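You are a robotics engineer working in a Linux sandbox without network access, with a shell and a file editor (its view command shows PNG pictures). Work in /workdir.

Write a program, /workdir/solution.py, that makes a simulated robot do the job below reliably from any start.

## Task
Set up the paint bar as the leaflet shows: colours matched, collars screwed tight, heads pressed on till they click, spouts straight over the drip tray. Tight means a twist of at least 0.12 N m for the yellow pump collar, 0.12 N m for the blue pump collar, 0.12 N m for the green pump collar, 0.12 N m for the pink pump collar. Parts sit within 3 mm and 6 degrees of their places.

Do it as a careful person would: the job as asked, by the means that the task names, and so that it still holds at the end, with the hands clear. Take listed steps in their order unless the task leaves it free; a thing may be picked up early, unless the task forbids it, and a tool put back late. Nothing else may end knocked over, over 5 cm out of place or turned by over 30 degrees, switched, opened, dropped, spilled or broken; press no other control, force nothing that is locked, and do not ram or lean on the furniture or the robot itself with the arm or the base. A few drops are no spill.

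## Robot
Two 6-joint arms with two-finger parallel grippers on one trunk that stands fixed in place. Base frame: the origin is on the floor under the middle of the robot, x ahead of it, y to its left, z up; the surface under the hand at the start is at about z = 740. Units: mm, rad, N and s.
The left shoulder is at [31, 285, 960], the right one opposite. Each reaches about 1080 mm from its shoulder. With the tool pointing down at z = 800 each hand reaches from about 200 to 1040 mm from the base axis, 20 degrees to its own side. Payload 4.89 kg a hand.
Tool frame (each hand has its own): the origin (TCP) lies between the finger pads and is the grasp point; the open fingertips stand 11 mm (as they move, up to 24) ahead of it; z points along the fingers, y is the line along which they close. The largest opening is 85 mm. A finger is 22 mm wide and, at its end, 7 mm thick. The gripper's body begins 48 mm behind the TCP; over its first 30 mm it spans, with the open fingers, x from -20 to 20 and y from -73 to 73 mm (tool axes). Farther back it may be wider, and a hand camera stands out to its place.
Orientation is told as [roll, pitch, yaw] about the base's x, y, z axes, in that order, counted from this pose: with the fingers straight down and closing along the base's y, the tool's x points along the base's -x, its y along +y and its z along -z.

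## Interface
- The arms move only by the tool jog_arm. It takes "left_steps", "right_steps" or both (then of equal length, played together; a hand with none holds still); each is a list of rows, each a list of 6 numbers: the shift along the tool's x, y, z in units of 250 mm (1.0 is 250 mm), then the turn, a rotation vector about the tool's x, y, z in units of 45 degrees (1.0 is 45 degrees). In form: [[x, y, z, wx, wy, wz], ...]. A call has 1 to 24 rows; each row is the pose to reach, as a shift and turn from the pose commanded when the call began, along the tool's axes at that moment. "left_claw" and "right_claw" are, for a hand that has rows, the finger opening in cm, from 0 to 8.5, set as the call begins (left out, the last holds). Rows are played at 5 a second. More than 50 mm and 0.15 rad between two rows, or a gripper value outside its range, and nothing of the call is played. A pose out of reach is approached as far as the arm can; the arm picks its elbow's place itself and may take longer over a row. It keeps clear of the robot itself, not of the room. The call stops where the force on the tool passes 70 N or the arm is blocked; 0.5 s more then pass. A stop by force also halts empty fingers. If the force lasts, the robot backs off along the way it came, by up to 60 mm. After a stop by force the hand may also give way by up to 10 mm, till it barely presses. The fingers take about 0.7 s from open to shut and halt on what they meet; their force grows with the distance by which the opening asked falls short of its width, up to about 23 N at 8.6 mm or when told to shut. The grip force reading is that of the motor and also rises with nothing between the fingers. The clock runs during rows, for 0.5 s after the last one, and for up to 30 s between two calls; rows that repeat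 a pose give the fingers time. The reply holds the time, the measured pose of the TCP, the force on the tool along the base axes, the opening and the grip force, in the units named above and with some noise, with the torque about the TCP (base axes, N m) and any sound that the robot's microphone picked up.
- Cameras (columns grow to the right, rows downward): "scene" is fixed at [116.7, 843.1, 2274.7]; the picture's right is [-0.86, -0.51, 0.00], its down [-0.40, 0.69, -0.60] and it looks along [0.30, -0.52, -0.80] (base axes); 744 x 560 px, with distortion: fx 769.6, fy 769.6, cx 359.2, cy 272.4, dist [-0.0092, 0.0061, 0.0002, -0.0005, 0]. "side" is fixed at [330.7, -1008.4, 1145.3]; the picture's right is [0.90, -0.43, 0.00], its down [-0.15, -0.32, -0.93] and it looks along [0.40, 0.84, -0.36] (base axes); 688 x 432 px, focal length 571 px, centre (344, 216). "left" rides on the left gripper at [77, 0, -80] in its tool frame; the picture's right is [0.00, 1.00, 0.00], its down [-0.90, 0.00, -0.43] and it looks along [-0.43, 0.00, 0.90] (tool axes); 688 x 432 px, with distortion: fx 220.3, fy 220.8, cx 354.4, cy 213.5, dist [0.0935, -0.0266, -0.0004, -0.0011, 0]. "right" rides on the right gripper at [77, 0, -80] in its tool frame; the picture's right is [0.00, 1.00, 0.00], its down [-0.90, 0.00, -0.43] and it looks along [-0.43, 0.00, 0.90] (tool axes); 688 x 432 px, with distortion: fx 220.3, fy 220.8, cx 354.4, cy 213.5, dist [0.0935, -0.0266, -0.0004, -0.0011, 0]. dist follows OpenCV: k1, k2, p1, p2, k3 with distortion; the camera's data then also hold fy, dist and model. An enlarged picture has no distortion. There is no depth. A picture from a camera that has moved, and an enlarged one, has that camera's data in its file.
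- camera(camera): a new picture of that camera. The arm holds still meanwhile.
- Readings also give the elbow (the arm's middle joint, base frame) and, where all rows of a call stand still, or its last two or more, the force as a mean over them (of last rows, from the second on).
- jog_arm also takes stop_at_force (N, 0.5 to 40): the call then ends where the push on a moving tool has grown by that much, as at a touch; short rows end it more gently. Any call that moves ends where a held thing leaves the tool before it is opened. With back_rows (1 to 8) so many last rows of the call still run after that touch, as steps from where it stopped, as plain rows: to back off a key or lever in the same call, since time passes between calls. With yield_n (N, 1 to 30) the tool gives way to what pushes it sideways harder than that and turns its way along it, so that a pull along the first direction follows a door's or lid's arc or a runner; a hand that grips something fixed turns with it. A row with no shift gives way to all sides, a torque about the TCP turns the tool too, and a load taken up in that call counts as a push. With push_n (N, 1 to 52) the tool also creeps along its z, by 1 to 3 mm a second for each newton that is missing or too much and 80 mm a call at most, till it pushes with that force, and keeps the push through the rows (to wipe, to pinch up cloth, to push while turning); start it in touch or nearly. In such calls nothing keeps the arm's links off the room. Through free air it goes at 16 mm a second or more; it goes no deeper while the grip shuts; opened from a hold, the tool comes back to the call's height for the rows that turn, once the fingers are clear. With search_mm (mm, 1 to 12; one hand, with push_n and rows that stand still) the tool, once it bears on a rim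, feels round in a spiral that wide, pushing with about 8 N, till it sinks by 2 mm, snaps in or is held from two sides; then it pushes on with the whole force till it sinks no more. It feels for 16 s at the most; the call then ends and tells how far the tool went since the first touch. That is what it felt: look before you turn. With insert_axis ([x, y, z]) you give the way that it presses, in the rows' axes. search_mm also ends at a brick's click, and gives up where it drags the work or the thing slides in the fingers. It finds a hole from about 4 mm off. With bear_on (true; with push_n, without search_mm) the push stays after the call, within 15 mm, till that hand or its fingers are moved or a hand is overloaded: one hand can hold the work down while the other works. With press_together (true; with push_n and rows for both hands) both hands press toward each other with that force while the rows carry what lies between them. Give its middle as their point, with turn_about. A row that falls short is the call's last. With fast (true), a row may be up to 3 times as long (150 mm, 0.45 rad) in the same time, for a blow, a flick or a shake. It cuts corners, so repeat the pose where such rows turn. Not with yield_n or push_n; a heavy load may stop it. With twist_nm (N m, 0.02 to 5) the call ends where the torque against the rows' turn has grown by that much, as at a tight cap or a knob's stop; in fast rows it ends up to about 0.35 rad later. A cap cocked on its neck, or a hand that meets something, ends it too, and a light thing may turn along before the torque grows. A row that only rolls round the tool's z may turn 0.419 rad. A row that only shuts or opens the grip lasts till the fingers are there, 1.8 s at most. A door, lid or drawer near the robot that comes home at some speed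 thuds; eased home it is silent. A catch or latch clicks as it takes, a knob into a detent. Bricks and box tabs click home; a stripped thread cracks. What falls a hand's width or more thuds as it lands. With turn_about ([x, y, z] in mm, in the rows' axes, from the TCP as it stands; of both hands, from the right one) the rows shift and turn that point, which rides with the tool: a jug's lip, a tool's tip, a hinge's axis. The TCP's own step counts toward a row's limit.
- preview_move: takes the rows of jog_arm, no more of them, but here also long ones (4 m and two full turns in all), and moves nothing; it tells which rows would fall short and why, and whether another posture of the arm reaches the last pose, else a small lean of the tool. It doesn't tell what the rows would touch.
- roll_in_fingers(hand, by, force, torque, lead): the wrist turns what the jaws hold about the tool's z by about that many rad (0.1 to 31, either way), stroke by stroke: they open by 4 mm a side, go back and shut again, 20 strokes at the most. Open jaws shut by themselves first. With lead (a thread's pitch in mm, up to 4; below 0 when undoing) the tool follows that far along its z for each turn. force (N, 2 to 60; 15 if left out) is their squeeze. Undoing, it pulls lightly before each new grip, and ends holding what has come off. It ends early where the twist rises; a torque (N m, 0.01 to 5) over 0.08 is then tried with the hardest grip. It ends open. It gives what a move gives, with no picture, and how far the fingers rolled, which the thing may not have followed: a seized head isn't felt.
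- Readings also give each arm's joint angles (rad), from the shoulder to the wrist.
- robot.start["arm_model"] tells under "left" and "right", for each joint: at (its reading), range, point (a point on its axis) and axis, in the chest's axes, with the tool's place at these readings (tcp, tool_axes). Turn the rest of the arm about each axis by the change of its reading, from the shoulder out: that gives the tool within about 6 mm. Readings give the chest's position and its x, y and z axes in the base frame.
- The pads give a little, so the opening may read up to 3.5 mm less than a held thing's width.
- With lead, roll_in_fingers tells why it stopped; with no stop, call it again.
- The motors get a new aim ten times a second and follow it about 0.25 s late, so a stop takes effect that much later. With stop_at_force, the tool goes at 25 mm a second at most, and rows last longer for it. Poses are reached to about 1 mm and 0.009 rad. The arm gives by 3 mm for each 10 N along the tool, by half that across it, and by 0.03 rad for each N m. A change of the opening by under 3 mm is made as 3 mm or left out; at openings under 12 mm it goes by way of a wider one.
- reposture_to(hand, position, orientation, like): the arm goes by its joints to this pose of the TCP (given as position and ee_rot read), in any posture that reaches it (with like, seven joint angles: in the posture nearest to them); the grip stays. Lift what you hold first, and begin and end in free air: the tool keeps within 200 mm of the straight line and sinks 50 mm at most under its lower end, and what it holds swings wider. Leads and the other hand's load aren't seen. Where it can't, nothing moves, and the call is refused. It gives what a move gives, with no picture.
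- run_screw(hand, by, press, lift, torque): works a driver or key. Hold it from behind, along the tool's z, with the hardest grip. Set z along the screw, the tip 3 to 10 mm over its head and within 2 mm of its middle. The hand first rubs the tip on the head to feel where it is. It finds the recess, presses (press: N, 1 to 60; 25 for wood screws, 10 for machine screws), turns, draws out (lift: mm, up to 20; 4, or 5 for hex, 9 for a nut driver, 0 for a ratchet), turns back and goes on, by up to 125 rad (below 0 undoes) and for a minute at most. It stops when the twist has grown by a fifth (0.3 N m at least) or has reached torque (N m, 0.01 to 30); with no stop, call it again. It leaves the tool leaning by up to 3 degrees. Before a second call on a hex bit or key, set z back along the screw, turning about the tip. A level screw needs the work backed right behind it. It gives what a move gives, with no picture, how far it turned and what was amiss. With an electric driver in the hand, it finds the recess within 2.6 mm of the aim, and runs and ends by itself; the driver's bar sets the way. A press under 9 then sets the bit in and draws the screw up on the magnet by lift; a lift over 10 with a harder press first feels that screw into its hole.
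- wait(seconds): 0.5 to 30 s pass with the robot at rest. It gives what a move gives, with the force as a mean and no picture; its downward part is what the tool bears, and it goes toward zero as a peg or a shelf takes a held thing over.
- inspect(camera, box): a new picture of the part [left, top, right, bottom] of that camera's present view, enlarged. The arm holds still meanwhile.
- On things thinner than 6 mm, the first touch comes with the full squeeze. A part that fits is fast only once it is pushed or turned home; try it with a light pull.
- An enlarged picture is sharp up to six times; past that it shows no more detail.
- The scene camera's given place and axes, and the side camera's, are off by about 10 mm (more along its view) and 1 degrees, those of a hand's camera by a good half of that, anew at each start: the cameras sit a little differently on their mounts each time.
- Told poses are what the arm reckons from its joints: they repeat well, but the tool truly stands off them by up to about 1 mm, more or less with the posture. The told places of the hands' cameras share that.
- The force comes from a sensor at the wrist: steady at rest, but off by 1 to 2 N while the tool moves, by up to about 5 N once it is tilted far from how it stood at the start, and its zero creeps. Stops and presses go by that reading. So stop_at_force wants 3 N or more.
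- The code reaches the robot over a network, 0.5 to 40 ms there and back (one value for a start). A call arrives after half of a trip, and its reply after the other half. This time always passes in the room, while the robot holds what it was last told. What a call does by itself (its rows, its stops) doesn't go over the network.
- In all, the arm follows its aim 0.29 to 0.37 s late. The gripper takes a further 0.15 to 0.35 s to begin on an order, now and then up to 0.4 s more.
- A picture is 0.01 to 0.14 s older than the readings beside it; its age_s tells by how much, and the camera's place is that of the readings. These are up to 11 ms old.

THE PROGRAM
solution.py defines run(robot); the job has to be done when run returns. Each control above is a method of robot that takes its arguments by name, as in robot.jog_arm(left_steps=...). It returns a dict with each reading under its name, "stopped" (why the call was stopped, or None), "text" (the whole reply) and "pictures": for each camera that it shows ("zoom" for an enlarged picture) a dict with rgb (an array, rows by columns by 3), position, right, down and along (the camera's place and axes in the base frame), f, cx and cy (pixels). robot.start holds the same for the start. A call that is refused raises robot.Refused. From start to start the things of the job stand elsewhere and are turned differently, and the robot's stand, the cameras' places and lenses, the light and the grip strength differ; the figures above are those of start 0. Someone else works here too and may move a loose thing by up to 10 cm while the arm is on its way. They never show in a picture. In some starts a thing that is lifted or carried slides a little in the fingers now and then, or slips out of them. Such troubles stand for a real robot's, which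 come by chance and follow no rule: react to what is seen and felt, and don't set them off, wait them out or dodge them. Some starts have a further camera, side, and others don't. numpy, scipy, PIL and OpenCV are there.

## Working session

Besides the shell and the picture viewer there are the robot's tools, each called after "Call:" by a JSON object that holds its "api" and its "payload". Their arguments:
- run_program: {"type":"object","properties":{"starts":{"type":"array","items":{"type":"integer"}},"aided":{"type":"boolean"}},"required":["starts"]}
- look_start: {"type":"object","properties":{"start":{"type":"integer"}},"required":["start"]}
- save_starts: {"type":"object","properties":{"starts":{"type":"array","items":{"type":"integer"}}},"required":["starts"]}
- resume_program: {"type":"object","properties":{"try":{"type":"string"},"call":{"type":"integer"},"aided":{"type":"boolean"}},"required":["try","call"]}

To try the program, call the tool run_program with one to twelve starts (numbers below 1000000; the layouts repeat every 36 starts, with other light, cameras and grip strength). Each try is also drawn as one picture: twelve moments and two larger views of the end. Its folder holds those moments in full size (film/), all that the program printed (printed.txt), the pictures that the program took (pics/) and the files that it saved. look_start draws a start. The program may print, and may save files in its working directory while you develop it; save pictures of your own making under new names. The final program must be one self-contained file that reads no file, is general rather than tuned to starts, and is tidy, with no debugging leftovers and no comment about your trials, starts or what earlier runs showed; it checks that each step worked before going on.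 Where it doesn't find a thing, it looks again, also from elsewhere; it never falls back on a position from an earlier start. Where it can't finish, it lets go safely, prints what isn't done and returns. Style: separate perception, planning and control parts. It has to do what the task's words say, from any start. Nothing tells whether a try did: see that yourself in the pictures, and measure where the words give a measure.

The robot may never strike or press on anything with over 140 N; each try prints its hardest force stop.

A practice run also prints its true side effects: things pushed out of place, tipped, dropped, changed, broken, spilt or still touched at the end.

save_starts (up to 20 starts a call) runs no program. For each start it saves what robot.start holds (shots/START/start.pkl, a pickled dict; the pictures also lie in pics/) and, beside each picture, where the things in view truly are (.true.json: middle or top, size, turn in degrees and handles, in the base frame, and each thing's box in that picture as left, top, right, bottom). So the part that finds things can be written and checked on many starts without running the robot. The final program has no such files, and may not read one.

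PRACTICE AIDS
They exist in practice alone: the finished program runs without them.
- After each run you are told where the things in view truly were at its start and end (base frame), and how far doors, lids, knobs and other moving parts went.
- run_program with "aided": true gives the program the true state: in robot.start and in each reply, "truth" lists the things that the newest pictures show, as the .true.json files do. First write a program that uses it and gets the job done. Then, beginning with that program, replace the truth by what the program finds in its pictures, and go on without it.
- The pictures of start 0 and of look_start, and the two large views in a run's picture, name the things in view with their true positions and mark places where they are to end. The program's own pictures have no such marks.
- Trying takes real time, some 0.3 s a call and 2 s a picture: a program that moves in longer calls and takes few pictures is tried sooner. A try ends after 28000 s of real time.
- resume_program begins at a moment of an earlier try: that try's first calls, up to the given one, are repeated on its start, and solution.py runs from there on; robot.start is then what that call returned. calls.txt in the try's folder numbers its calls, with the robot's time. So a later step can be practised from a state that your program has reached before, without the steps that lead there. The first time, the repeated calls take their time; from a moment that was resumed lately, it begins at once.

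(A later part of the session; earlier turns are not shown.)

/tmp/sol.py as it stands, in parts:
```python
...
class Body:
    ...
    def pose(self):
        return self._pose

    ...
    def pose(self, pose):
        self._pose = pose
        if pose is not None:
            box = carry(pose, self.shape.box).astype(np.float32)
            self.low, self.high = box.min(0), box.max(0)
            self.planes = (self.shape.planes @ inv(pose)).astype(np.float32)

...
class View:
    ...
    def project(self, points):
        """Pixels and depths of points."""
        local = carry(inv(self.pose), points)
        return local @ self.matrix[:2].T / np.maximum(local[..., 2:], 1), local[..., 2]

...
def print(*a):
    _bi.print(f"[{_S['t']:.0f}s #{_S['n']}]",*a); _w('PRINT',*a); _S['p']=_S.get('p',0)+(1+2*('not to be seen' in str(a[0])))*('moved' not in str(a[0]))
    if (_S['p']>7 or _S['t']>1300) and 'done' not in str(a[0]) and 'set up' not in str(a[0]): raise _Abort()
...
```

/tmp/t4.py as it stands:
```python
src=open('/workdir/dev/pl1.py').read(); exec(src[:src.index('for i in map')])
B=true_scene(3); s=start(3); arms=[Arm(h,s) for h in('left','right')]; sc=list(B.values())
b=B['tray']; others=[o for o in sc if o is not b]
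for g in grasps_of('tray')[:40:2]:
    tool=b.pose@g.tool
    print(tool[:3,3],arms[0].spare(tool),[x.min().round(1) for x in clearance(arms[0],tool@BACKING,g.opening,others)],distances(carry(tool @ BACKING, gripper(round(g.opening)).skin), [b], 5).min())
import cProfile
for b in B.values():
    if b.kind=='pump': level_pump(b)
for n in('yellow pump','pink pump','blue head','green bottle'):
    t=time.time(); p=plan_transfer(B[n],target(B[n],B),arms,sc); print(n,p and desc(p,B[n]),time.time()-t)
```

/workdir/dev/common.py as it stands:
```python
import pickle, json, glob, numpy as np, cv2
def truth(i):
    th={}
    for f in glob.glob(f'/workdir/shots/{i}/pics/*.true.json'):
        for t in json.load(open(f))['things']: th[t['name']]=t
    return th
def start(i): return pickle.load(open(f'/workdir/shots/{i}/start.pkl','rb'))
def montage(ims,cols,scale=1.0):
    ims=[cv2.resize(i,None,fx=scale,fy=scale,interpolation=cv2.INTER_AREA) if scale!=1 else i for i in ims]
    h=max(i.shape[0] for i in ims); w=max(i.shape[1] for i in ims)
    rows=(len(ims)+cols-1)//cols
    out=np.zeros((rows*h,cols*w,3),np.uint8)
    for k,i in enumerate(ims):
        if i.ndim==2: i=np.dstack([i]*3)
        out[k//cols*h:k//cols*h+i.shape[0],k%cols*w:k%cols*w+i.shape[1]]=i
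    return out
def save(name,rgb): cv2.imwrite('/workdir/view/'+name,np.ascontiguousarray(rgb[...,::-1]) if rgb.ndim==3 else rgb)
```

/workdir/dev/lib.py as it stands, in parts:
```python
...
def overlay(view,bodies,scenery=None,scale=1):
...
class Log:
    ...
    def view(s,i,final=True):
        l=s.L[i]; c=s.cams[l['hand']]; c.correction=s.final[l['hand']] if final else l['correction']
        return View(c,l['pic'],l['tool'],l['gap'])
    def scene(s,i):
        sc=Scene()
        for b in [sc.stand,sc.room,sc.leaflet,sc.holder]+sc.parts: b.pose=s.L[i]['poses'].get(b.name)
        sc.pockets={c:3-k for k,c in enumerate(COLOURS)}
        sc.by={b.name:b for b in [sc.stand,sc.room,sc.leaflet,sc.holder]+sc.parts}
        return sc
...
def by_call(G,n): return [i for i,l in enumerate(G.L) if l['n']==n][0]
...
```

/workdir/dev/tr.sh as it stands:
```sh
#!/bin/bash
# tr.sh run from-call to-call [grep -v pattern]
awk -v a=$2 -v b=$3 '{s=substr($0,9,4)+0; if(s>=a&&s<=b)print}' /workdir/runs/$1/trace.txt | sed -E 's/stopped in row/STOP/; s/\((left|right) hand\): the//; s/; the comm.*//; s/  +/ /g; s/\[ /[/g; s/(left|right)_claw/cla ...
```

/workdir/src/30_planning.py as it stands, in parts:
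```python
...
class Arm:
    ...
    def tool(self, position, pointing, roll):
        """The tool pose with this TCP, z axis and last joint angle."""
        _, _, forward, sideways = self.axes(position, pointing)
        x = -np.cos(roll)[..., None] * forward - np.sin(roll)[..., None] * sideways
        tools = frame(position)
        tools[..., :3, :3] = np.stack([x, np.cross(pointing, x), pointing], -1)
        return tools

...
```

```bash
cd /workdir && dev/tr.sh 017_start5 335 362 | cut -c1-170; echo ....; grep -nE "green head" runs/017_start5/trace.txt | tail -12 | cut -c1-200; dev/tr.sh 017_start5 490 498
```

```text
 694.7 #335 > r 1 {claw: 0.0} [791.2, -128.0, 857.7] [0.1 0. 175.2] F [0.6, -1.0, 0.9] Tz 0.0 gap 32.8 
 695.9 #336 > r 13 {twist_nm: 0.2} [791.3, -128.1, 857.7] [0. 0. 171.5] F [1.0, -0.2, 0.5] Tz -0.01 gap 32.8 STOP 4 torque grew by the amount asked
 697.1 #337 > r 1 {claw: 4.3} [791.3, -128.1, 857.7] [0. 0. 171.5] F [0.5, -0.1, 0.6] Tz 0.02 gap 42.8 
 697.9 #338 > r 1 [791.3, -128.2, 857.7] [0. 0. 175.3] F [0.0, 0.0, 0.2] Tz 0.01 gap 42.8 
 697.9 #338 stroke -30 twist 0.20 z 842.0
 699.1 #339 > r 3 [791.2, -128.4, 917.5] [0. 0. 175.3] F [0.5, 0.1, -0.2] Tz 0.01 gap 42.8 
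 699.1 #340 view 53 zoom 1.0
 699.1 #340 confirm stand 0.74 q=0.74 [759.4 -89.7 738.4]/[-0.1 0.2 0. ] est-true [0.5 0.3 -1.6] true [759.0, -90.0, 758.0] yaw -90.0 tilt 0
 699.1 #340 confirm green pump 0.72 q=0.72 [791.9 -128.5 840.4]/[-0. -1. -0.1] est-true [1.4 0.5 -2.6] true [791.0, -129.0, 818.0] yaw -71.0 tilt 0
 699.1 #340 seating green pump True [0.1 -1. 1. 0. ]
 699.1 #340 seat tray <left w2/24 c8.1 place-lean 30 exit [0. 0. 49.] goal [723.3 -89.7 747.3]>
 699.1 #340 pick tray <left w2/24 c8.1 place-lean 30 exit [0. 0. 49.] goal [723.3 -89.7 747.3]>
 699.1 #340 park
 704.1 #341 > r 20 {claw: 8.5} [559.6, -389.2, 1042.9] [-5.9 -4.1 55.5] F [0.3, -0.6, 0.0] Tz 0.01 gap 85.1 
 706.3 #342 > r 8 {claw: 8.5} [470.3, -489.7, 1090.9] [-0.3 -9.9 -0.1] F [0.2, 0.1, 0.0] Tz 0.0 gap 85.1 
 710.7 #343 > l 15 {claw: 8.5} [845.7, 53.8, 940.4] [0.3 0.1 -7.5] F [-0.5, 1.0, 0.3] Tz 0.03 gap 85.1 
 710.7 #344 view 54 zoom 2.4
 710.7 #344 confirm tray 0.88 q=0.88 [902.7 18. 739.5]/[-0.1 0. -7.6] est-true [0.7 1. -0.5] true [902.0, 17.0, 750.0] yaw 82.0 tilt 0
 710.7 #344 locate tray True q=0.94 [902.5 17.3 740.2]/[-0.1 0. 172.4] est-true [0.5 0.3 0.2] true [902.0, 17.0, 750.0] yaw 82.0 tilt 0
 712.7 #345 > l 15 {claw: 2.45} [866.4, 33.8, 906.7] [7.5 -3.9 18.3] F [-0.3, 1.6, -0.4] Tz 0.02 gap 24.8 
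 712.7 #345 PRINT the left hand fell short
 712.7 #345 recover tray
 712.7 #345 withdraw
 714.8 #346 > l 1 {claw: 3.6799999999999997} [866.1, 32.6, 906.4] [7.5 -4. 18.3] F [-0.8, 1.3, 0.0] Tz 0.01 gap 36.7 
 716.0 #347 > l 3 [839.8, 35.8, 964.1] [7.5 -3.9 18.3] F [0.1, 0.9, -0.1] Tz 0.03 gap 36.7 
 716.0 #347 look_for tray
 717.6 #348 > l 5 {claw: 8.5} [868.7, 16.5, 980.5] [0.1 -15.1 0.1] F [-0.4, 1.3, 0.3] Tz -0.04 gap 84.8 
 717.6 #349 view 55 zoom 1.0
 720.9 #350 > l 13 {claw: 8.5} [878.7, 58.5, 979.5] [0.2 -15.1 -80.4] F [-0.3, 0.9, 0.3] Tz 0.02 gap 84.8 
 720.9 #351 view 56 zoom 1.0
 720.9 #351 locate tray True q=0.97 [902.1 16.8 740.1]/[-0.1 0. 172.5] est-true [0.1 -0.2 0.1] true [902.0, 17.0, 750.0] yaw 82.0 tilt 0
 720.9 #351 seating tray False [208.1 -6.3 0. 7.6]
 720.9 #351 seat tray <left w2/24 c6.6 place-lean 30 exit [0. 0. 49.] goal [723.3 -89.7 747.3]>
 720.9 #351 pick tray <left w2/24 c6.6 place-lean 30 exit [0. 0. 49.] goal [723.3 -89.7 747.3]>
 724.2 #352 > l 11 {claw: 8.5} [845.7, 51.2, 939.7] [0.3 0. -7.6] F [-0.1, 1.4, 0.7] Tz 0.03 gap 84.8 
 724.2 #353 view 57 zoom 2.4
 724.2 #353 confirm tray 0.94 q=0.94 [902.6 17.1 740.2]/[-0.1 0. 172.5] est-true [0.6 0.1 0.2] true [902.0, 17.0, 750.0] yaw 82.0 tilt 0
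 724.2 #353 locate tray False q=0.94 [902.6 17.1 740.2]/[-0.1 0. 172.5] est-true [0.6 0.1 0.2] true [902.0, 17.0, 750.0] yaw 82.0 tilt 0
 727.9 #354 > l 14 {claw: 2.45} [884.9, 56.9, 827.9] [0.2 -29.9 -97.5] F [-0.2, 0.3, 0.5] Tz 0.05 gap 24.5 
 727.9 #355 view 58 zoom 1.0
 727.9 #355 confirm tray 0.83 q=0.83 [902.9 19.1 740.4]/[-0.1 0. 172.1] est-true [0.9 2.1 0.4] true [902.0, 17.0, 750.0] yaw 82.0 tilt 0
 727.9 #355 locate tray True q=0.92 [902.9 19.7 740.6]/[-0.1 0. 172.2] est-true [0.9 2.7 0.6] true [902.0, 17.0, 750.0] yaw 82.0 tilt 0
 727.9 #355 confirm stand 0.53 q=0.65 [759.1 -90.5 738.9]/[-0. 0.3 -0.1] est-true [0.2 -0.5 -1.1] true [759.0, -90.0, 758.0] yaw -90.0 tilt 0
 729.2 #356 > l 1 [883.5, 45.4, 810.7] [0.2 -29.9 -97.4] F [-0.2, 0.0, 0.7] Tz 0.04 gap 24.5 
 731.4 #357 > l 8 {saf: 6} [881.0, 25.8, 775.5] [0.1 -29.9 -97.4] F [-0.5, 0.5, 0.8] Tz 0.06 gap 24.5 
 732.8 #358 > l 1 {claw: 0.0} [881.2, 26.8, 775.9] [-0.3 -30.2 -97.6] F [0.0, -0.2, 0.2] Tz 0.02 gap 2.9 
 734.4 #359 > l 5 [881.0, 26.6, 824.5] [-0.4 -30.1 -97.6] F [-0.3, 0.2, -1.0] Tz 0.05 gap 2.9 
 737.7 #360 > l 14 [701.2, -83.4, 820.8] [-0.3 -30.2 -90. ] F [0.2, 0.5, 1.0] Tz 0.02 gap 0.0 heard: thud | STOP 14 held thing left the tool
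 737.7 #360 PRINT the left hand was stopped on its way: STOP 14 held thing left the tool
 737.7 #360 recover tray
 737.7 #360 withdraw
 739.1 #361 > l 1 {claw: 2.5} [701.1, -83.4, 821.2] [-0.2 -30.2 -90. ] F [-0.3, 0.4, 0.8] Tz 0.03 gap 24.8 
 740.3 #362 > l 3 [701.0, -52.9, 873.0] [-0.2 -30.3 -90. ] F [0.0, 1.0, 0.2] Tz 0.01 gap 24.8 
 740.3 #362 look_for tray
 740.3 #362 park
....
42:  42.4 # 25  locate green head True q=0.76 [ 753.4 -384.9  740.1]/[-0.  -0.  52.9] est-true [ 0.5 -0.1  0.3] true [767.0, -366.0, 750.0] yaw 143.0 tilt 0
643: 802.9 #403 seat green head <right w24/42 c0.4 place-lean 0 exit [ 0.  0. 49.] goal [ 791.  -129.   860.1]>
644: 802.9 #403  pick green head <right w24/42 c0.4 place-lean 0 exit [ 0.  0. 49.] goal [ 791.  -129.   860.1]>
648: 808.7 #406   confirm green head 0.77 q=0.77 [ 753.6 -383.8  740.1]/[-0.  -0.  53.4] est-true [0.6 1.  0.3] true [767.0, -366.0, 750.0] yaw 143.0 tilt 0
656: 821.2 #412  insert green head
657: 821.2 #412   line_up green head
659: 821.2 #413    in_hand green head q=0.41 [0. 0. 0.]/[ 0. -0.  0.] d [0. 0. 0.] est-true [-1.2 -3.9  0.1] true [768.0, -125.0, 906.0] yaw -99.0 tilt 2
671: 831.4 #420  confirm green head 0.46 q=0.46 [ 790.6 -129.3  861.6]/[ -0.5  -0.3 179.1] est-true [-0.9 -4.  -0.4] true [768.0, -125.0, 872.0] yaw -100.0 tilt 1
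672: 831.4 #420  seating green head True [0.4 1.2 0.4 1. ]
808: 970.7 #497  confirm green head 0.48 q=0.48 [ 791.4 -128.6  861.4]/[   0.5    0.3 -177.8] est-true [-0.2 -4.5 -0.5] true [768.0, -125.0, 872.0] yaw -100.0 tilt 1
 963.2 #490 > r 8 {saf: 6} [789.3, -50.4, 889.8] [0.5 -2.4 -7. ] F [0.2, 0.0, 0.6] Tz 0.01 gap 41.6 
 965.0 #491 > r 1 {claw: 0.0} [789.3, -50.5, 889.9] [0.5 -2.4 -7.4] F [0.4, -0.1, 0.4] Tz 0.0 gap 23.9 
 965.8 #492 > r 1 [789.3, -50.7, 890.1] [0.4 -2.4 -0.3] F [0.1, -0.8, 1.2] Tz 0.0 gap 23.9 
 965.8 #492 let_go
 967.2 #493 > r 1 {claw: 3.6} [789.3, -50.7, 890.1] [0.4 -2.4 -0.2] F [-0.1, -0.5, 0.6] Tz 0.03 gap 36.0 
 968.4 #494 > r 3 [786.7, -51.1, 949.3] [0.4 -2.4 -0.3] F [1.0, -0.1, -0.1] Tz 0.0 gap 36.0 
 968.4 #495 view 88 zoom 1.0
 968.4 #495 confirm stand 0.70 q=0.70 [758.9 -89.9 738.4]/[0. 0.1 0.1] est-true [-0.1 0.1 -1.6] true [759.0, -90.0, 758.0] yaw -90.0 tilt 0
 968.4 #495 confirm blue head 0.62 q=0.62 [790.3 -50.8 862.8]/[3.8 0.4 -179.9] est-true [-1.6 0.1 1. ] true [768.0, -51.0, 871.0] yaw -90.0 tilt 3
 968.4 #495 seating blue head True [0.5 3. 2.4 0. ]
 968.4 #495 inspect
 970.7 #496 > r 5 {claw: 8.5} [725.2, -90.2, 1108.3] [0.2 -15. 0.1] F [0.0, 0.2, 0.5] Tz -0.01 gap 85.1 
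 970.7 #497 view 89 zoom 2.5
 970.7 #497 confirm stand 0.69 q=0.68 [759.4 -89.2 738.9]/[0. 0. 0.1] est-true [0.5 0.8 -1.1] true [759.0, -90.0, 758.0] yaw -90.0 tilt 0
 970.7 #497 confirm yellow head 0.71 q=0.71 [791.5 27.9 861.7]/[0.7 -0.3 179.5] est-true [0.1 1.1 0. ] true [768.0, 27.0, 872.0] yaw -90.0 tilt 1
 970.7 #497 confirm blue head 0.65 q=0.65 [790.8 -50.2 863.3]/[3.9 0.4 -179.6] est-true [-1.1 0.6 1.5] true [768.0, -51.0, 871.0] yaw -90.0 tilt 3
 970.7 #497 confirm green head 0.48 q=0.48 [791.4 -128.6 861.4]/[0.5 0.3 -177.8] est-true [-0.2 -4.5 -0.5] true [768.0, -125.0, 872.0] yaw -100.0 tilt 1
 970.7 #497 confirm pink head 0.69 q=0.69 [791.8 -206.3 861.5]/[-0.2 -0.2 179.9] est-true [0.3 -0.3 -0.4] true [768.0, -206.0, 872.0] yaw -90.0 tilt 0
 970.7 #497 return_holder
 970.7 #497 park
 974.3 #498 > r 12 {claw: 8.5} [469.8, -489.5, 1090.0] [0.2 -10.1 0.3] F [0.1, 0.0, 0.3] Tz 0.0 gap 85.1 
 974.3 #498 PRINT The paint bar is set up.
```

```bash
cd /workdir && dev/tr.sh 017_start5 403 420 | cut -c1-170; grep -E "blue head" runs/017_start5/trace.txt | tail -12 | cut -c1-170; dev/tr.sh 017_start5 466 486 'view|confirm'; cat > /tmp/v.py <<'EOF'
exec(open('/workdir/dev/lib.py').read())
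G=Log('017_start5'); ims=[]
for n in (413,420,497):
    i=by_call(G,n); v=G.view(i); sc=G.scene(min(i+1,len(G.L)-1)); b=sc.by['green head']
    if n==413: b.pose=v.tool@G.L[i]['load'][1]
    im=overlay(v,[b]+[sc.by['blue head']]*(n==497),sc.known,scale=2); p=v.project(b.pose[None,:3,3])[0][0]*2; x,y=np.clip(p.astype(int),260,np.array(im.shape[1::-1])-260)
    ims.append(im[y-260:y+260,x-260:x+260])
save('x.png',montage(ims,3))
EOF
python /tmp/v.py
```

```text
 802.9 #403 view 69 zoom 1.0
 802.9 #403 confirm stand 0.74 q=0.74 [758.8 -89.8 738.7]/[0.1 0.1 0.1] est-true [-0.2 0.2 -1.3] true [759.0, -90.0, 758.0] yaw -90.0 tilt 0
 802.9 #403 confirm yellow head 0.64 q=0.64 [791.2 27. 861.6]/[0.8 -0.3 179.6] est-true [-0.2 0.1 -1. ] true [768.0, 27.0, 873.0] yaw -90.0 tilt 1
 802.9 #403 seating yellow head True [0.4 1.2 0.6 0.5]
 802.9 #403 seat green head <right w24/42 c0.4 place-lean 0 exit [0. 0. 49.] goal [791. -129. 860.1]>
 802.9 #403 pick green head <right w24/42 c0.4 place-lean 0 exit [0. 0. 49.] goal [791. -129. 860.1]>
 807.7 #404 > r 20 {claw: 4.2} [754.0, -385.0, 876.8] [0. 0. -127.2] F [0.7, -0.1, 0.9] Tz 0.01 gap 41.9 
 808.7 #405 > r 2 {claw: 4.2} [754.0, -384.6, 826.3] [0. 0. -127.2] F [0.9, -0.4, 0.5] Tz 0.02 gap 41.9 
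 808.7 #406 view 70 zoom 1.0
 808.7 #406 confirm green head 0.77 q=0.77 [753.6 -383.8 740.1]/[-0. -0. 53.4] est-true [0.6 1. 0.3] true [767.0, -366.0, 750.0] yaw 143.0 tilt 0
 808.7 #406 confirm holder 0.71 q=0.71 [849.8 -420.9 739.6]/[0. -0.1 0.1] est-true [0.7 4.1 -0.4] true [849.0, -425.0, 780.0] yaw -90.0 tilt 0
 809.7 #407 > r 1 [753.6, -383.7, 806.8] [0. 0. -126.7] F [0.0, 0.1, 0.5] Tz 0.0 gap 41.9 
 812.0 #408 > r 9 {saf: 6} [753.9, -383.7, 766.6] [0. 0. -126.7] F [0.9, -0.5, 0.2] Tz 0.0 gap 41.9 
 813.8 #409 > r 1 {claw: 0.0} [753.8, -383.7, 766.7] [0. 0. -126.7] F [1.2, -0.5, 0.4] Tz 0.0 gap 23.9 
 815.4 #410 > r 5 [753.2, -383.9, 815.7] [0. 0. -126.7] F [0.8, 0.5, -0.4] Tz -0.02 gap 23.9 
 820.0 #411 > r 20 [785.9, -164.4, 923.9] [0.2 0.2 -17.1] F [0.8, -0.1, -0.2] Tz 0.01 gap 23.6 
 821.2 #412 > r 3 [790.1, -128.8, 922.5] [-0.1 0.1 0.1] F [0.4, -0.5, 0.2] Tz 0.01 gap 23.6 
 821.2 #412 insert green head
 821.2 #412 line_up green head
 821.2 #413 view 71 zoom 3.3
 821.2 #413 in_hand green head q=0.41 [0. 0. 0.]/[0. -0. 0.] d [0. 0. 0.] est-true [-1.2 -3.9 0.1] true [768.0, -125.0, 906.0] yaw -99.0 tilt 2
 821.2 #413 confirm stand 0.72 q=0.72 [758.9 -89.7 738.8]/[0.1 0. 0. ] est-true [-0. 0.3 -1.2] true [759.0, -90.0, 758.0] yaw -90.0 tilt 0
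 821.2 #413 confirm green pump 0.57 q=0.57 [790.8 -128.9 841.7]/[0.1 0. 0. ] est-true [-0.2 0.2 -1.3] true [791.0, -129.0, 818.0] yaw -71.0 tilt 0
 823.2 #414 > r 1 [790.2, -128.8, 922.6] [-0.1 0.1 0. ] F [0.3, -0.8, 0.0] Tz 0.01 gap 23.6 
 824.8 #415 > r 5 {saf: 6} [790.6, -128.9, 901.1] [-0.1 0. 0. ] F [0.0, -0.4, 0.6] Tz 0.0 gap 23.6 
 826.5 #416 > r 7 {saf: 4.5} [790.2, -129.0, 893.5] [-0.1 0.1 0. ] F [0.1, -0.5, 0.4] Tz 0.0 gap 23.6 STOP 6 force
 829.0 #417 > r 9 {saf: 13.5} [790.5, -128.7, 887.4] [-0.1 -0.2 0. ] F [0.2, -0.4, 0.5] Tz -0.01 gap 23.6 heard: snap | STOP 9 force
 829.0 #417 let_go
 830.2 #418 > r 1 {claw: 3.6} [790.5, -128.7, 887.4] [-0.1 -0.2 0. ] F [0.5, 0.1, 0.1] Tz -0.01 gap 35.6 
 831.4 #419 > r 3 [790.5, -128.7, 946.7] [-0.1 -0.1 0. ] F [-0.1, -0.4, -0.1] Tz 0.0 gap 35.6 
 831.4 #420 view 72 zoom 1.0
 831.4 #420 confirm stand 0.75 q=0.75 [758.7 -89.9 738.9]/[0. 0. 0.1] est-true [-0.3 0.1 -1.1] true [759.0, -90.0, 758.0] yaw -90.0 tilt 0
 831.4 #420 confirm green head 0.46 q=0.46 [790.6 -129.3 861.6]/[-0.5 -0.3 179.1] est-true [-0.9 -4. -0.4] true [768.0, -125.0, 872.0] yaw -100.0 tilt 1
 831.4 #420 seating green head True [0.4 1.2 0.4 1. ]
 831.4 #420 seat pink head <right w24/42 c1.3 place-lean 0 exit [0. 0. 49.] goal [790.8 -206.9 860.4]>
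 831.4 #420 pick pink head <right w24/42 c1.3 place-lean 0 exit [0. 0. 49.] goal [790.8 -206.9 860.4]>
 922.7 #472   confirm blue head 0.79 q=0.79 [561.5 -60.9 739.9]/[   0.     0.  -119.3] est-true [ 0.  -0.4  0.1] true [550.0, -81.0, 750.0] yaw -29.0 tilt 0
 932.7 #477  insert blue head
 932.7 #477   line_up blue head
 932.7 #478    in_hand blue head q=0.23 [-0.  0.  0.]/[0. 0. 0.] d [0. 0. 0.] est-true [ 0.8 -2.8  3.6] true [766.0, -48.0, 904.0] yaw -96.0 tilt 9
 957.4 #486  confirm blue head 0.64 q=0.64 [790.6 -51.1 861.7]/[ -0.9   0.  173.3] est-true [-0.8 -0.3  0.6] true [768.0, -48.0, 871.0] yaw -97.0 tilt 3
 957.4 #486  seating blue head True [0.4 1.4 0.6 6.7]
 957.4 #486 straighten blue head
 959.5 #488  confirm blue head 0.64 q=0.64 [790.  -50.6 863.2]/[ -3.5  -0.5 172.8] est-true [-1.7  0.2  1.4] true [768.0, -48.0, 871.0] yaw -97.0 tilt 3
 959.5 #488  locate blue head False q=0.65 [790.  -50.6 863.2]/[ -3.5  -0.5 172.8] est-true [-1.7  0.2  1.4] true [768.0, -48.0, 871.0] yaw -97.0 tilt 3
 968.4 #495  confirm blue head 0.62 q=0.62 [790.3 -50.8 862.8]/[   3.8    0.4 -179.9] est-true [-1.6  0.1  1. ] true [768.0, -51.0, 871.0] yaw -90.0 tilt 3
 968.4 #495  seating blue head True [0.5 3.  2.4 0. ]
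 970.7 #497  confirm blue head 0.65 q=0.65 [790.8 -50.2 863.3]/[   3.9    0.4 -179.6] est-true [-1.1  0.6  1.5] true [768.0, -51.0, 871.0] yaw -90.0 tilt 3
 913.6 #466 > r 3 [506.4, -55.2, 801.2] [-55.6 5.5 52.3] F [0.3, -2.0, -1.7] Tz 0.14 gap 14.8 
 913.6 #466 look_for blue head
 916.6 #467 > r 12 {claw: 8.5} [538.7, -61.4, 987.3] [0.1 -15.1 0.2] F [-0.5, -0.6, -0.1] Tz 0.01 gap 84.8 
 920.0 #469 > r 13 {claw: 8.5} [566.6, -93.0, 986.6] [0.3 -15.1 79.9] F [-0.7, 0.3, 0.5] Tz -0.03 gap 84.8 
 920.0 #470 locate blue head True q=0.74 [561. -60.9 739.9]/[0. 0. -120.] est-true [-0.7 -0.3 0.1] true [550.0, -81.0, 750.0] yaw -29.0 tilt 0
 920.0 #470 seating blue head False [229.7 -120.9 0. 59.9]
 920.0 #470 seat blue head <right w24/42 c0.5 place-lean 0 exit [0. 0. 49.] goal [790.6 -50.6 860.7]>
 920.0 #470 pick blue head <right w24/42 c0.5 place-lean 0 exit [0. 0. 49.] goal [790.6 -50.6 860.7]>
 922.7 #471 > r 5 {claw: 4.2} [561.1, -60.7, 826.5] [0.1 0.1 60.1] F [0.5, -0.2, 0.6] Tz 0.01 gap 41.9 
 923.6 #473 > r 1 [561.8, -60.5, 806.4] [0. 0. 60.6] F [-0.1, -0.5, -0.1] Tz 0.02 gap 41.9 
 926.0 #474 > r 9 {saf: 6} [561.6, -60.7, 766.5] [0. 0. 60.6] F [0.2, 0.0, 0.3] Tz 0.01 gap 41.9 
 928.0 #475 > r 1 {claw: 0.0} [561.5, -60.8, 766.4] [0. 0. 60.6] F [0.4, -0.3, 0.2] Tz 0.01 gap 23.9 
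 929.5 #476 > r 5 [561.4, -60.6, 815.2] [0.1 0. 60.6] F [0.3, -0.2, 0.3] Tz 0.01 gap 23.9 
 932.7 #477 > r 13 [790.3, -50.6, 924.0] [-0.1 -0.1 0.3] F [-0.1, 0.0, 0.3] Tz 0.03 gap 23.6 
 932.7 #477 insert blue head
 932.7 #477 line_up blue head
 932.7 #478 in_hand blue head q=0.23 [-0. 0. 0.]/[0. 0. 0.] d [0. 0. 0.] est-true [0.8 -2.8 3.6] true [766.0, -48.0, 904.0] yaw -96.0 tilt 9
 935.1 #479 > r 1 [791.1, -50.1, 923.8] [-0.1 -0.1 -0.1] F [-0.2, -0.7, 0.2] Tz 0.02 gap 23.6 
 936.7 #480 > r 5 {saf: 6} [791.0, -50.2, 902.3] [-0.1 -0.1 -0.1] F [0.4, -0.1, 0.4] Tz 0.01 gap 23.6 
 937.9 #481 > r 7 {saf: 4.5} [791.0, -50.1, 898.3] [-0.1 -0.1 -0.1] F [0.5, -0.1, 1.3] Tz 0.02 gap 23.6 STOP 3 force
 953.1 #482 > r 3 {push_n: 9, search_mm: 3.0} [791.1, -50.9, 888.6] [0.1 0.3 0.9] F [0.4, -0.7, -0.5] Tz 0.02 gap 23.6 the right tool went since the first touch: [0.1, -0.6, -9.7] | hea
 955.0 #483 > r 6 {saf: 13.5} [791.6, -50.8, 887.7] [0.1 0.3 0.9] F [-0.3, -0.5, 1.8] Tz 0.02 gap 23.6 STOP 6 force
 955.0 #483 let_go
 956.2 #484 > r 1 {claw: 3.6} [790.5, -50.5, 887.6] [0.1 0.3 0.9] F [0.0, -0.1, 0.4] Tz 0.0 gap 35.6 
 957.4 #485 > r 3 [790.8, -50.3, 947.2] [0.1 0.3 0.9] F [0.3, 0.4, -0.3] Tz 0.0 gap 35.6 
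 957.4 #486 seating blue head True [0.4 1.4 0.6 6.7]
 957.4 #486 straighten blue head
```

View /workdir/view/x.png

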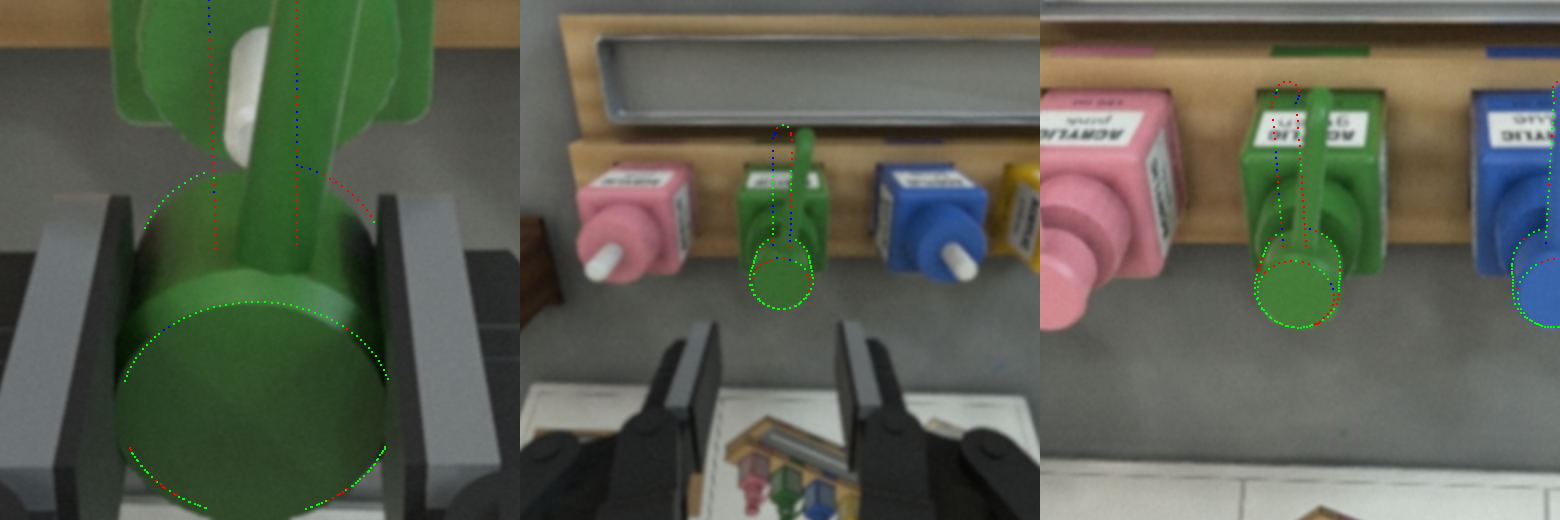

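```bash
cd /workdir && grep -nE "^ *34[4-6]" runs/017_start5/calls.txt | cut -c1-400; cat dev/t4.py | cut -c1-240; grep -h "fell short" runs/*/trace.txt | grep PRINT | wc -l
```

```text
344:344 710.7 s inspect
345:345 712.7 s jog_arm
346:346 714.8 s jog_arm
exec(open('/workdir/dev/lib.py').read())
CEN={'bottle':(0,0,49.5),'pump':(0,0,-25),'head':(23.5,0,10.2),'tray':(0,0,10)}
def tr_of(l,name):
    col,kind=(name.split()+[None])[:2] if ' ' in name else ('',name)
    for t in l['truth']:
        if col in t['name'] and {'pump':'collar'}.get(kind,kind) in t['name']: return t
kind=sys.argv[1]
runs=sorted(os.path.basename(os.path.dirname(p)) for p in glob.glob('/workdir/runs/*/log.pkl') if int(os.path.basename(os.path.dirname(p))[:3])>=int(sys.argv[2]))
R=[]
for run in runs:
    G=Log(run); prev=None
    for i,l in enumerate(G.L):
        if not l['load'] or kind not in l['load'][0]: prev=None; continue
        name,held=l['load']
        if prev==name: continue
        prev=name
        if l['gap']<15 or l['gap']>60: continue
        v=G.view(i); sc=G.scene(i); b=sc.by[name]; t=tr_of(l,name)
        new=sc.in_hand(b,v,held); c=np.array(CEN[kind],float)
        P0,P1=v.tool@held,v.tool@new
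        ray=unit(P0[:3,3]-v.pose[:3,3]); yy=v.tool[:3,1]; A=np.array([np.cross(yy,ray),yy,ray])
        e0,e1=(A@(carry(P,c)[0]-t['centre']) for P in (P0,P1))
        lean=np.degrees(np.arctan2(-held[0,2],-held[2,2]))
        q=agreement([b.at(P1)],[v],sc.known)
        R.append(np.r_[lean,e0,e1]); print(run,l['n'],name,'lean %4.0f'%lean,'kin',e0.round(1),'fit',e1.round(1),'q %.2f z%.1f'%(q,v.zoom))
R=np.array(R); print('median',np.median(R,0),'\nmad',np.median(np.abs(R-np.median(R,0)),0)*1.48)
24
```

```bash
cd /workdir && for f in runs/01[1-7]*/trace.txt; do grep -B3 "PRINT.*fell short" $f | grep -E " > " | tail -20 | sed -E "s/  +/ /g; s/(left|right)_claw/claw/; s/Tz.*gap/gap/" | cut -c1-150 | sed "s|^|$(echo $f | cut -d/ -f2) |"; done | tail -32; python - <<'EOF'
import pickle
s=pickle.load(open('/workdir/shots/5/start.pkl','rb')); print(s['arm_model']['left'].get('range')); print(s['text'][:600])
EOF
```

```text
012_start17  608.7 #309 > l 9 {'stop_at_force': 17} [690.9, -108.0, 888.4] [-0.4 -1.5 -0.5] F [-3.2, 2.7, 16.8] gap 24.1 heard: snap
012_start17  609.8 #310 > l 2 [690.6, -107.8, 914.3] [-0.3 -1.3 -0.5] F [-1.1, 0.4, -2.7] gap 24.1 
012_start17  702.6 #366 > r 5 {'stop_at_force': 6} [691.9, 126.5, 901.1] [ 0. -1.7 0. ] F [-0.4, -0.1, -0.5] gap 24.1 
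012_start17  704.2 #367 > r 7 {'stop_at_force': 4.5} [691.6, 126.5, 894.5] [ 0. -1.7 0. ] F [-0.4, -0.1, -1.4] gap 24.1 stopped in row 5 (right hand): the force o
012_start17  707.1 #368 > r 11 {'stop_at_force': 17} [691.9, 127.0, 888.1] [ 0.1 -1.9 0. ] F [-3.6, -2.1, 14.2] gap 24.1 heard: snap
012_start3  598.4 #309 > r 5 {'stop_at_force': 6} [740.8, -79.5, 901.3] [ 0.1 -1.1 0.5] F [-0.5, 0.1, 0.8] gap 23.9 
012_start3  600.0 #310 > r 7 {'stop_at_force': 4.5} [741.4, -79.3, 893.7] [ 0.1 -1. 0.5] F [-0.8, -0.1, 0.1] gap 23.9 stopped in row 6 (right hand): the force on
012_start3  602.7 #311 > r 10 {'stop_at_force': 17} [741.5, -79.3, 887.5] [ 0.2 -1.4 0.5] F [-1.8, -0.2, 16.0] gap 23.9 heard: snap
012_start3  603.8 #312 > r 2 [740.8, -79.5, 913.9] [ 0.1 -1.1 0.5] F [-1.1, -0.5, -2.3] gap 23.9 
012_start3  690.7 #368 > r 7 {'stop_at_force': 4.5} [741.4, -1.1, 898.8] [ 0.4 -0.9 -0.3] F [-0.6, 0.4, -0.7] gap 23.9 stopped in row 3 (right hand): the force o
012_start3  699.2 #369 > r 3 {'push_n': 9, 'search_mm': 3} [743.1, -1.0, 889.5] [ 0.3 -0.6 -0.3] F [-0.9, 0.1, 0.4] gap 23.9 the right tool went since the first 
012_start3  701.3 #370 > r 7 {'stop_at_force': 17} [744.1, -0.8, 887.7] [ 0.3 -0.9 -0.3] F [-3.9, -1.3, 16.2] gap 23.9 
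012_start3  702.4 #371 > r 2 [743.8, -0.9, 914.3] [ 0.3 -0.7 -0.3] F [-0.8, 0.6, -2.2] gap 23.9 
013_start25  981.6 #469 > r 1 {'claw': 3.6} [834.2, 149.5, 889.2] [ -0.4 -28.8 1.1] F [0.5, 0.7, 0.2] gap 36.0 
013_start25  983.0 #470 > r 3 [806.9, 149.3, 930.2] [ -0.2 -27.8 1. ] F [0.8, 0.9, -0.5] gap 36.0 
013_start31  937.2 #496 > r 1 {'claw': 3.6} [882.1, 77.4, 889.7] [ 0.3 -32. -0.1] F [-0.8, -0.8, 3.2] gap 35.6 
013_start31  938.5 #497 > r 3 [849.9, 76.8, 931.1] [ 0.1 -31.6 0. ] F [-0.5, -0.2, 2.7] gap 35.6 
013_start4  696.9 #368 > l 1 {'claw': 3.6} [842.1, 20.1, 885.2] [ 0.7 -0.1 -0.8] F [-0.1, 0.7, -0.7] gap 36.0 
013_start4  698.1 #369 > l 3 [841.2, 19.3, 935.5] [ 0.8 0.2 -0.8] F [0.2, 0.9, -0.6] gap 36.0 
013_start4  778.4 #410 > r 1 {'claw': 3.6} [832.8, 173.7, 889.4] [ 0.2 -30.1 19.7] F [0.1, -0.4, 0.9] gap 36.0 
013_start4  779.7 #411 > r 3 [804.8, 163.6, 931.6] [ 0.3 -29.5 19.7] F [1.3, 0.1, 1.1] gap 36.0 
013_start4  820.4 #432 > r 1 {'claw': 3.6} [835.7, -59.2, 888.0] [ -0.4 -15.3 21.3] F [0.4, -0.3, 0.6] gap 35.7 
013_start4  821.6 #433 > r 3 [820.6, -64.6, 936.7] [ -0.4 -14.6 21.3] F [0.3, 0.2, 0.1] gap 35.7 
015_start16  117.9 # 61 > r 1 {'claw': 5.71} [514.4, 7.7, 773.6] [-2.1 -3.2 39.9] F [0.1, 0.3, -0.4] gap 57.1 
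015_start16  119.2 # 62 > r 3 [513.3, -0.3, 817.5] [-1. -3.3 40.3] F [-0.5, 0.2, -0.5] gap 57.1 
015_start3  90.5 # 45 > r 1 {'claw': 6.409999999999999} [501.5, -119.5, 770.8] [ 2.4 -3.3 135.3] F [-0.1, 0.1, 0.6] gap 65.0 
015_start3  91.7 # 46 > r 3 [500.1, -124.1, 818.4] [ 1.7 -3.6 135.3] F [-0.7, -0.2, -0.4] gap 65.0 
015_start3  110.6 # 56 > r 1 {'claw': 6.409999999999999} [487.2, -120.5, 770.7] [ 2.1 -3. 146.8] F [-0.8, -0.1, 0.5] gap 65.0 
015_start3  111.9 # 57 > r 3 [485.7, -126.1, 818.5] [ 1.8 -3.4 146.8] F [-0.5, -0.8, 0.5] gap 65.0 
016_start15  125.5 # 62 > r 14 [411.0, -40.8, 821.2] [-55.3 -5.1 97.4] F [1.2, -1.0, -0.5] gap 6.8 
016_start15  126.6 # 64 > r 2 [412.0, -39.7, 804.5] [-55.3 -5.1 97.4] F [1.4, -0.6, -0.7] gap 6.8 
017_start5  712.7 #345 > l 15 {'claw': 2.45} [866.4, 33.8, 906.7] [ 7.5 -3.9 18.3] F [-0.3, 1.6, -0.4] gap 24.8 
[[-2.96706, 2.96706], [-1.65806, 1.95477], [0.0, 0.0], [0.03491, 2.86234], [-1.15192, 4.76475], [-2.96706, 2.96706], [-3.05433, 3.05433]]
time: 0.0
left_position: [584.1, 124.4, 1036.6]
left_ee_rot: [-0.002, -0.002, 0.0]
left_ft_force: [0.0, 0.0, 0.0]
left_ft_torque: [0.0, 0.0, 0.0]
left_finger_gap: 85.1
left_grasp_force: 0.1
left_joint angles: [0.288, 0.251, 0.0, 1.56, 1.813, 1.569, 0.29]
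left_elbow: [158.8, 383.1, 1372.1]
right_position: [669.1, -431.1, 990.4]
right_ee_rot: [0.0, 0.0, 0.0]
right_ft_force: [0.0, 0.0, 0.0]
right_ft_torque: [0.0, 0.0, 0.0]
right_finger_gap: 85.1
right_grasp_force: 0.1
right_joint angles: [-0.239, 0.3, 0.0, 1.618, 1.918, 1.571, -0.239]
right_elbow: [183.9, -443.0, 1366.1]
chest position: [0.0, -0.
```

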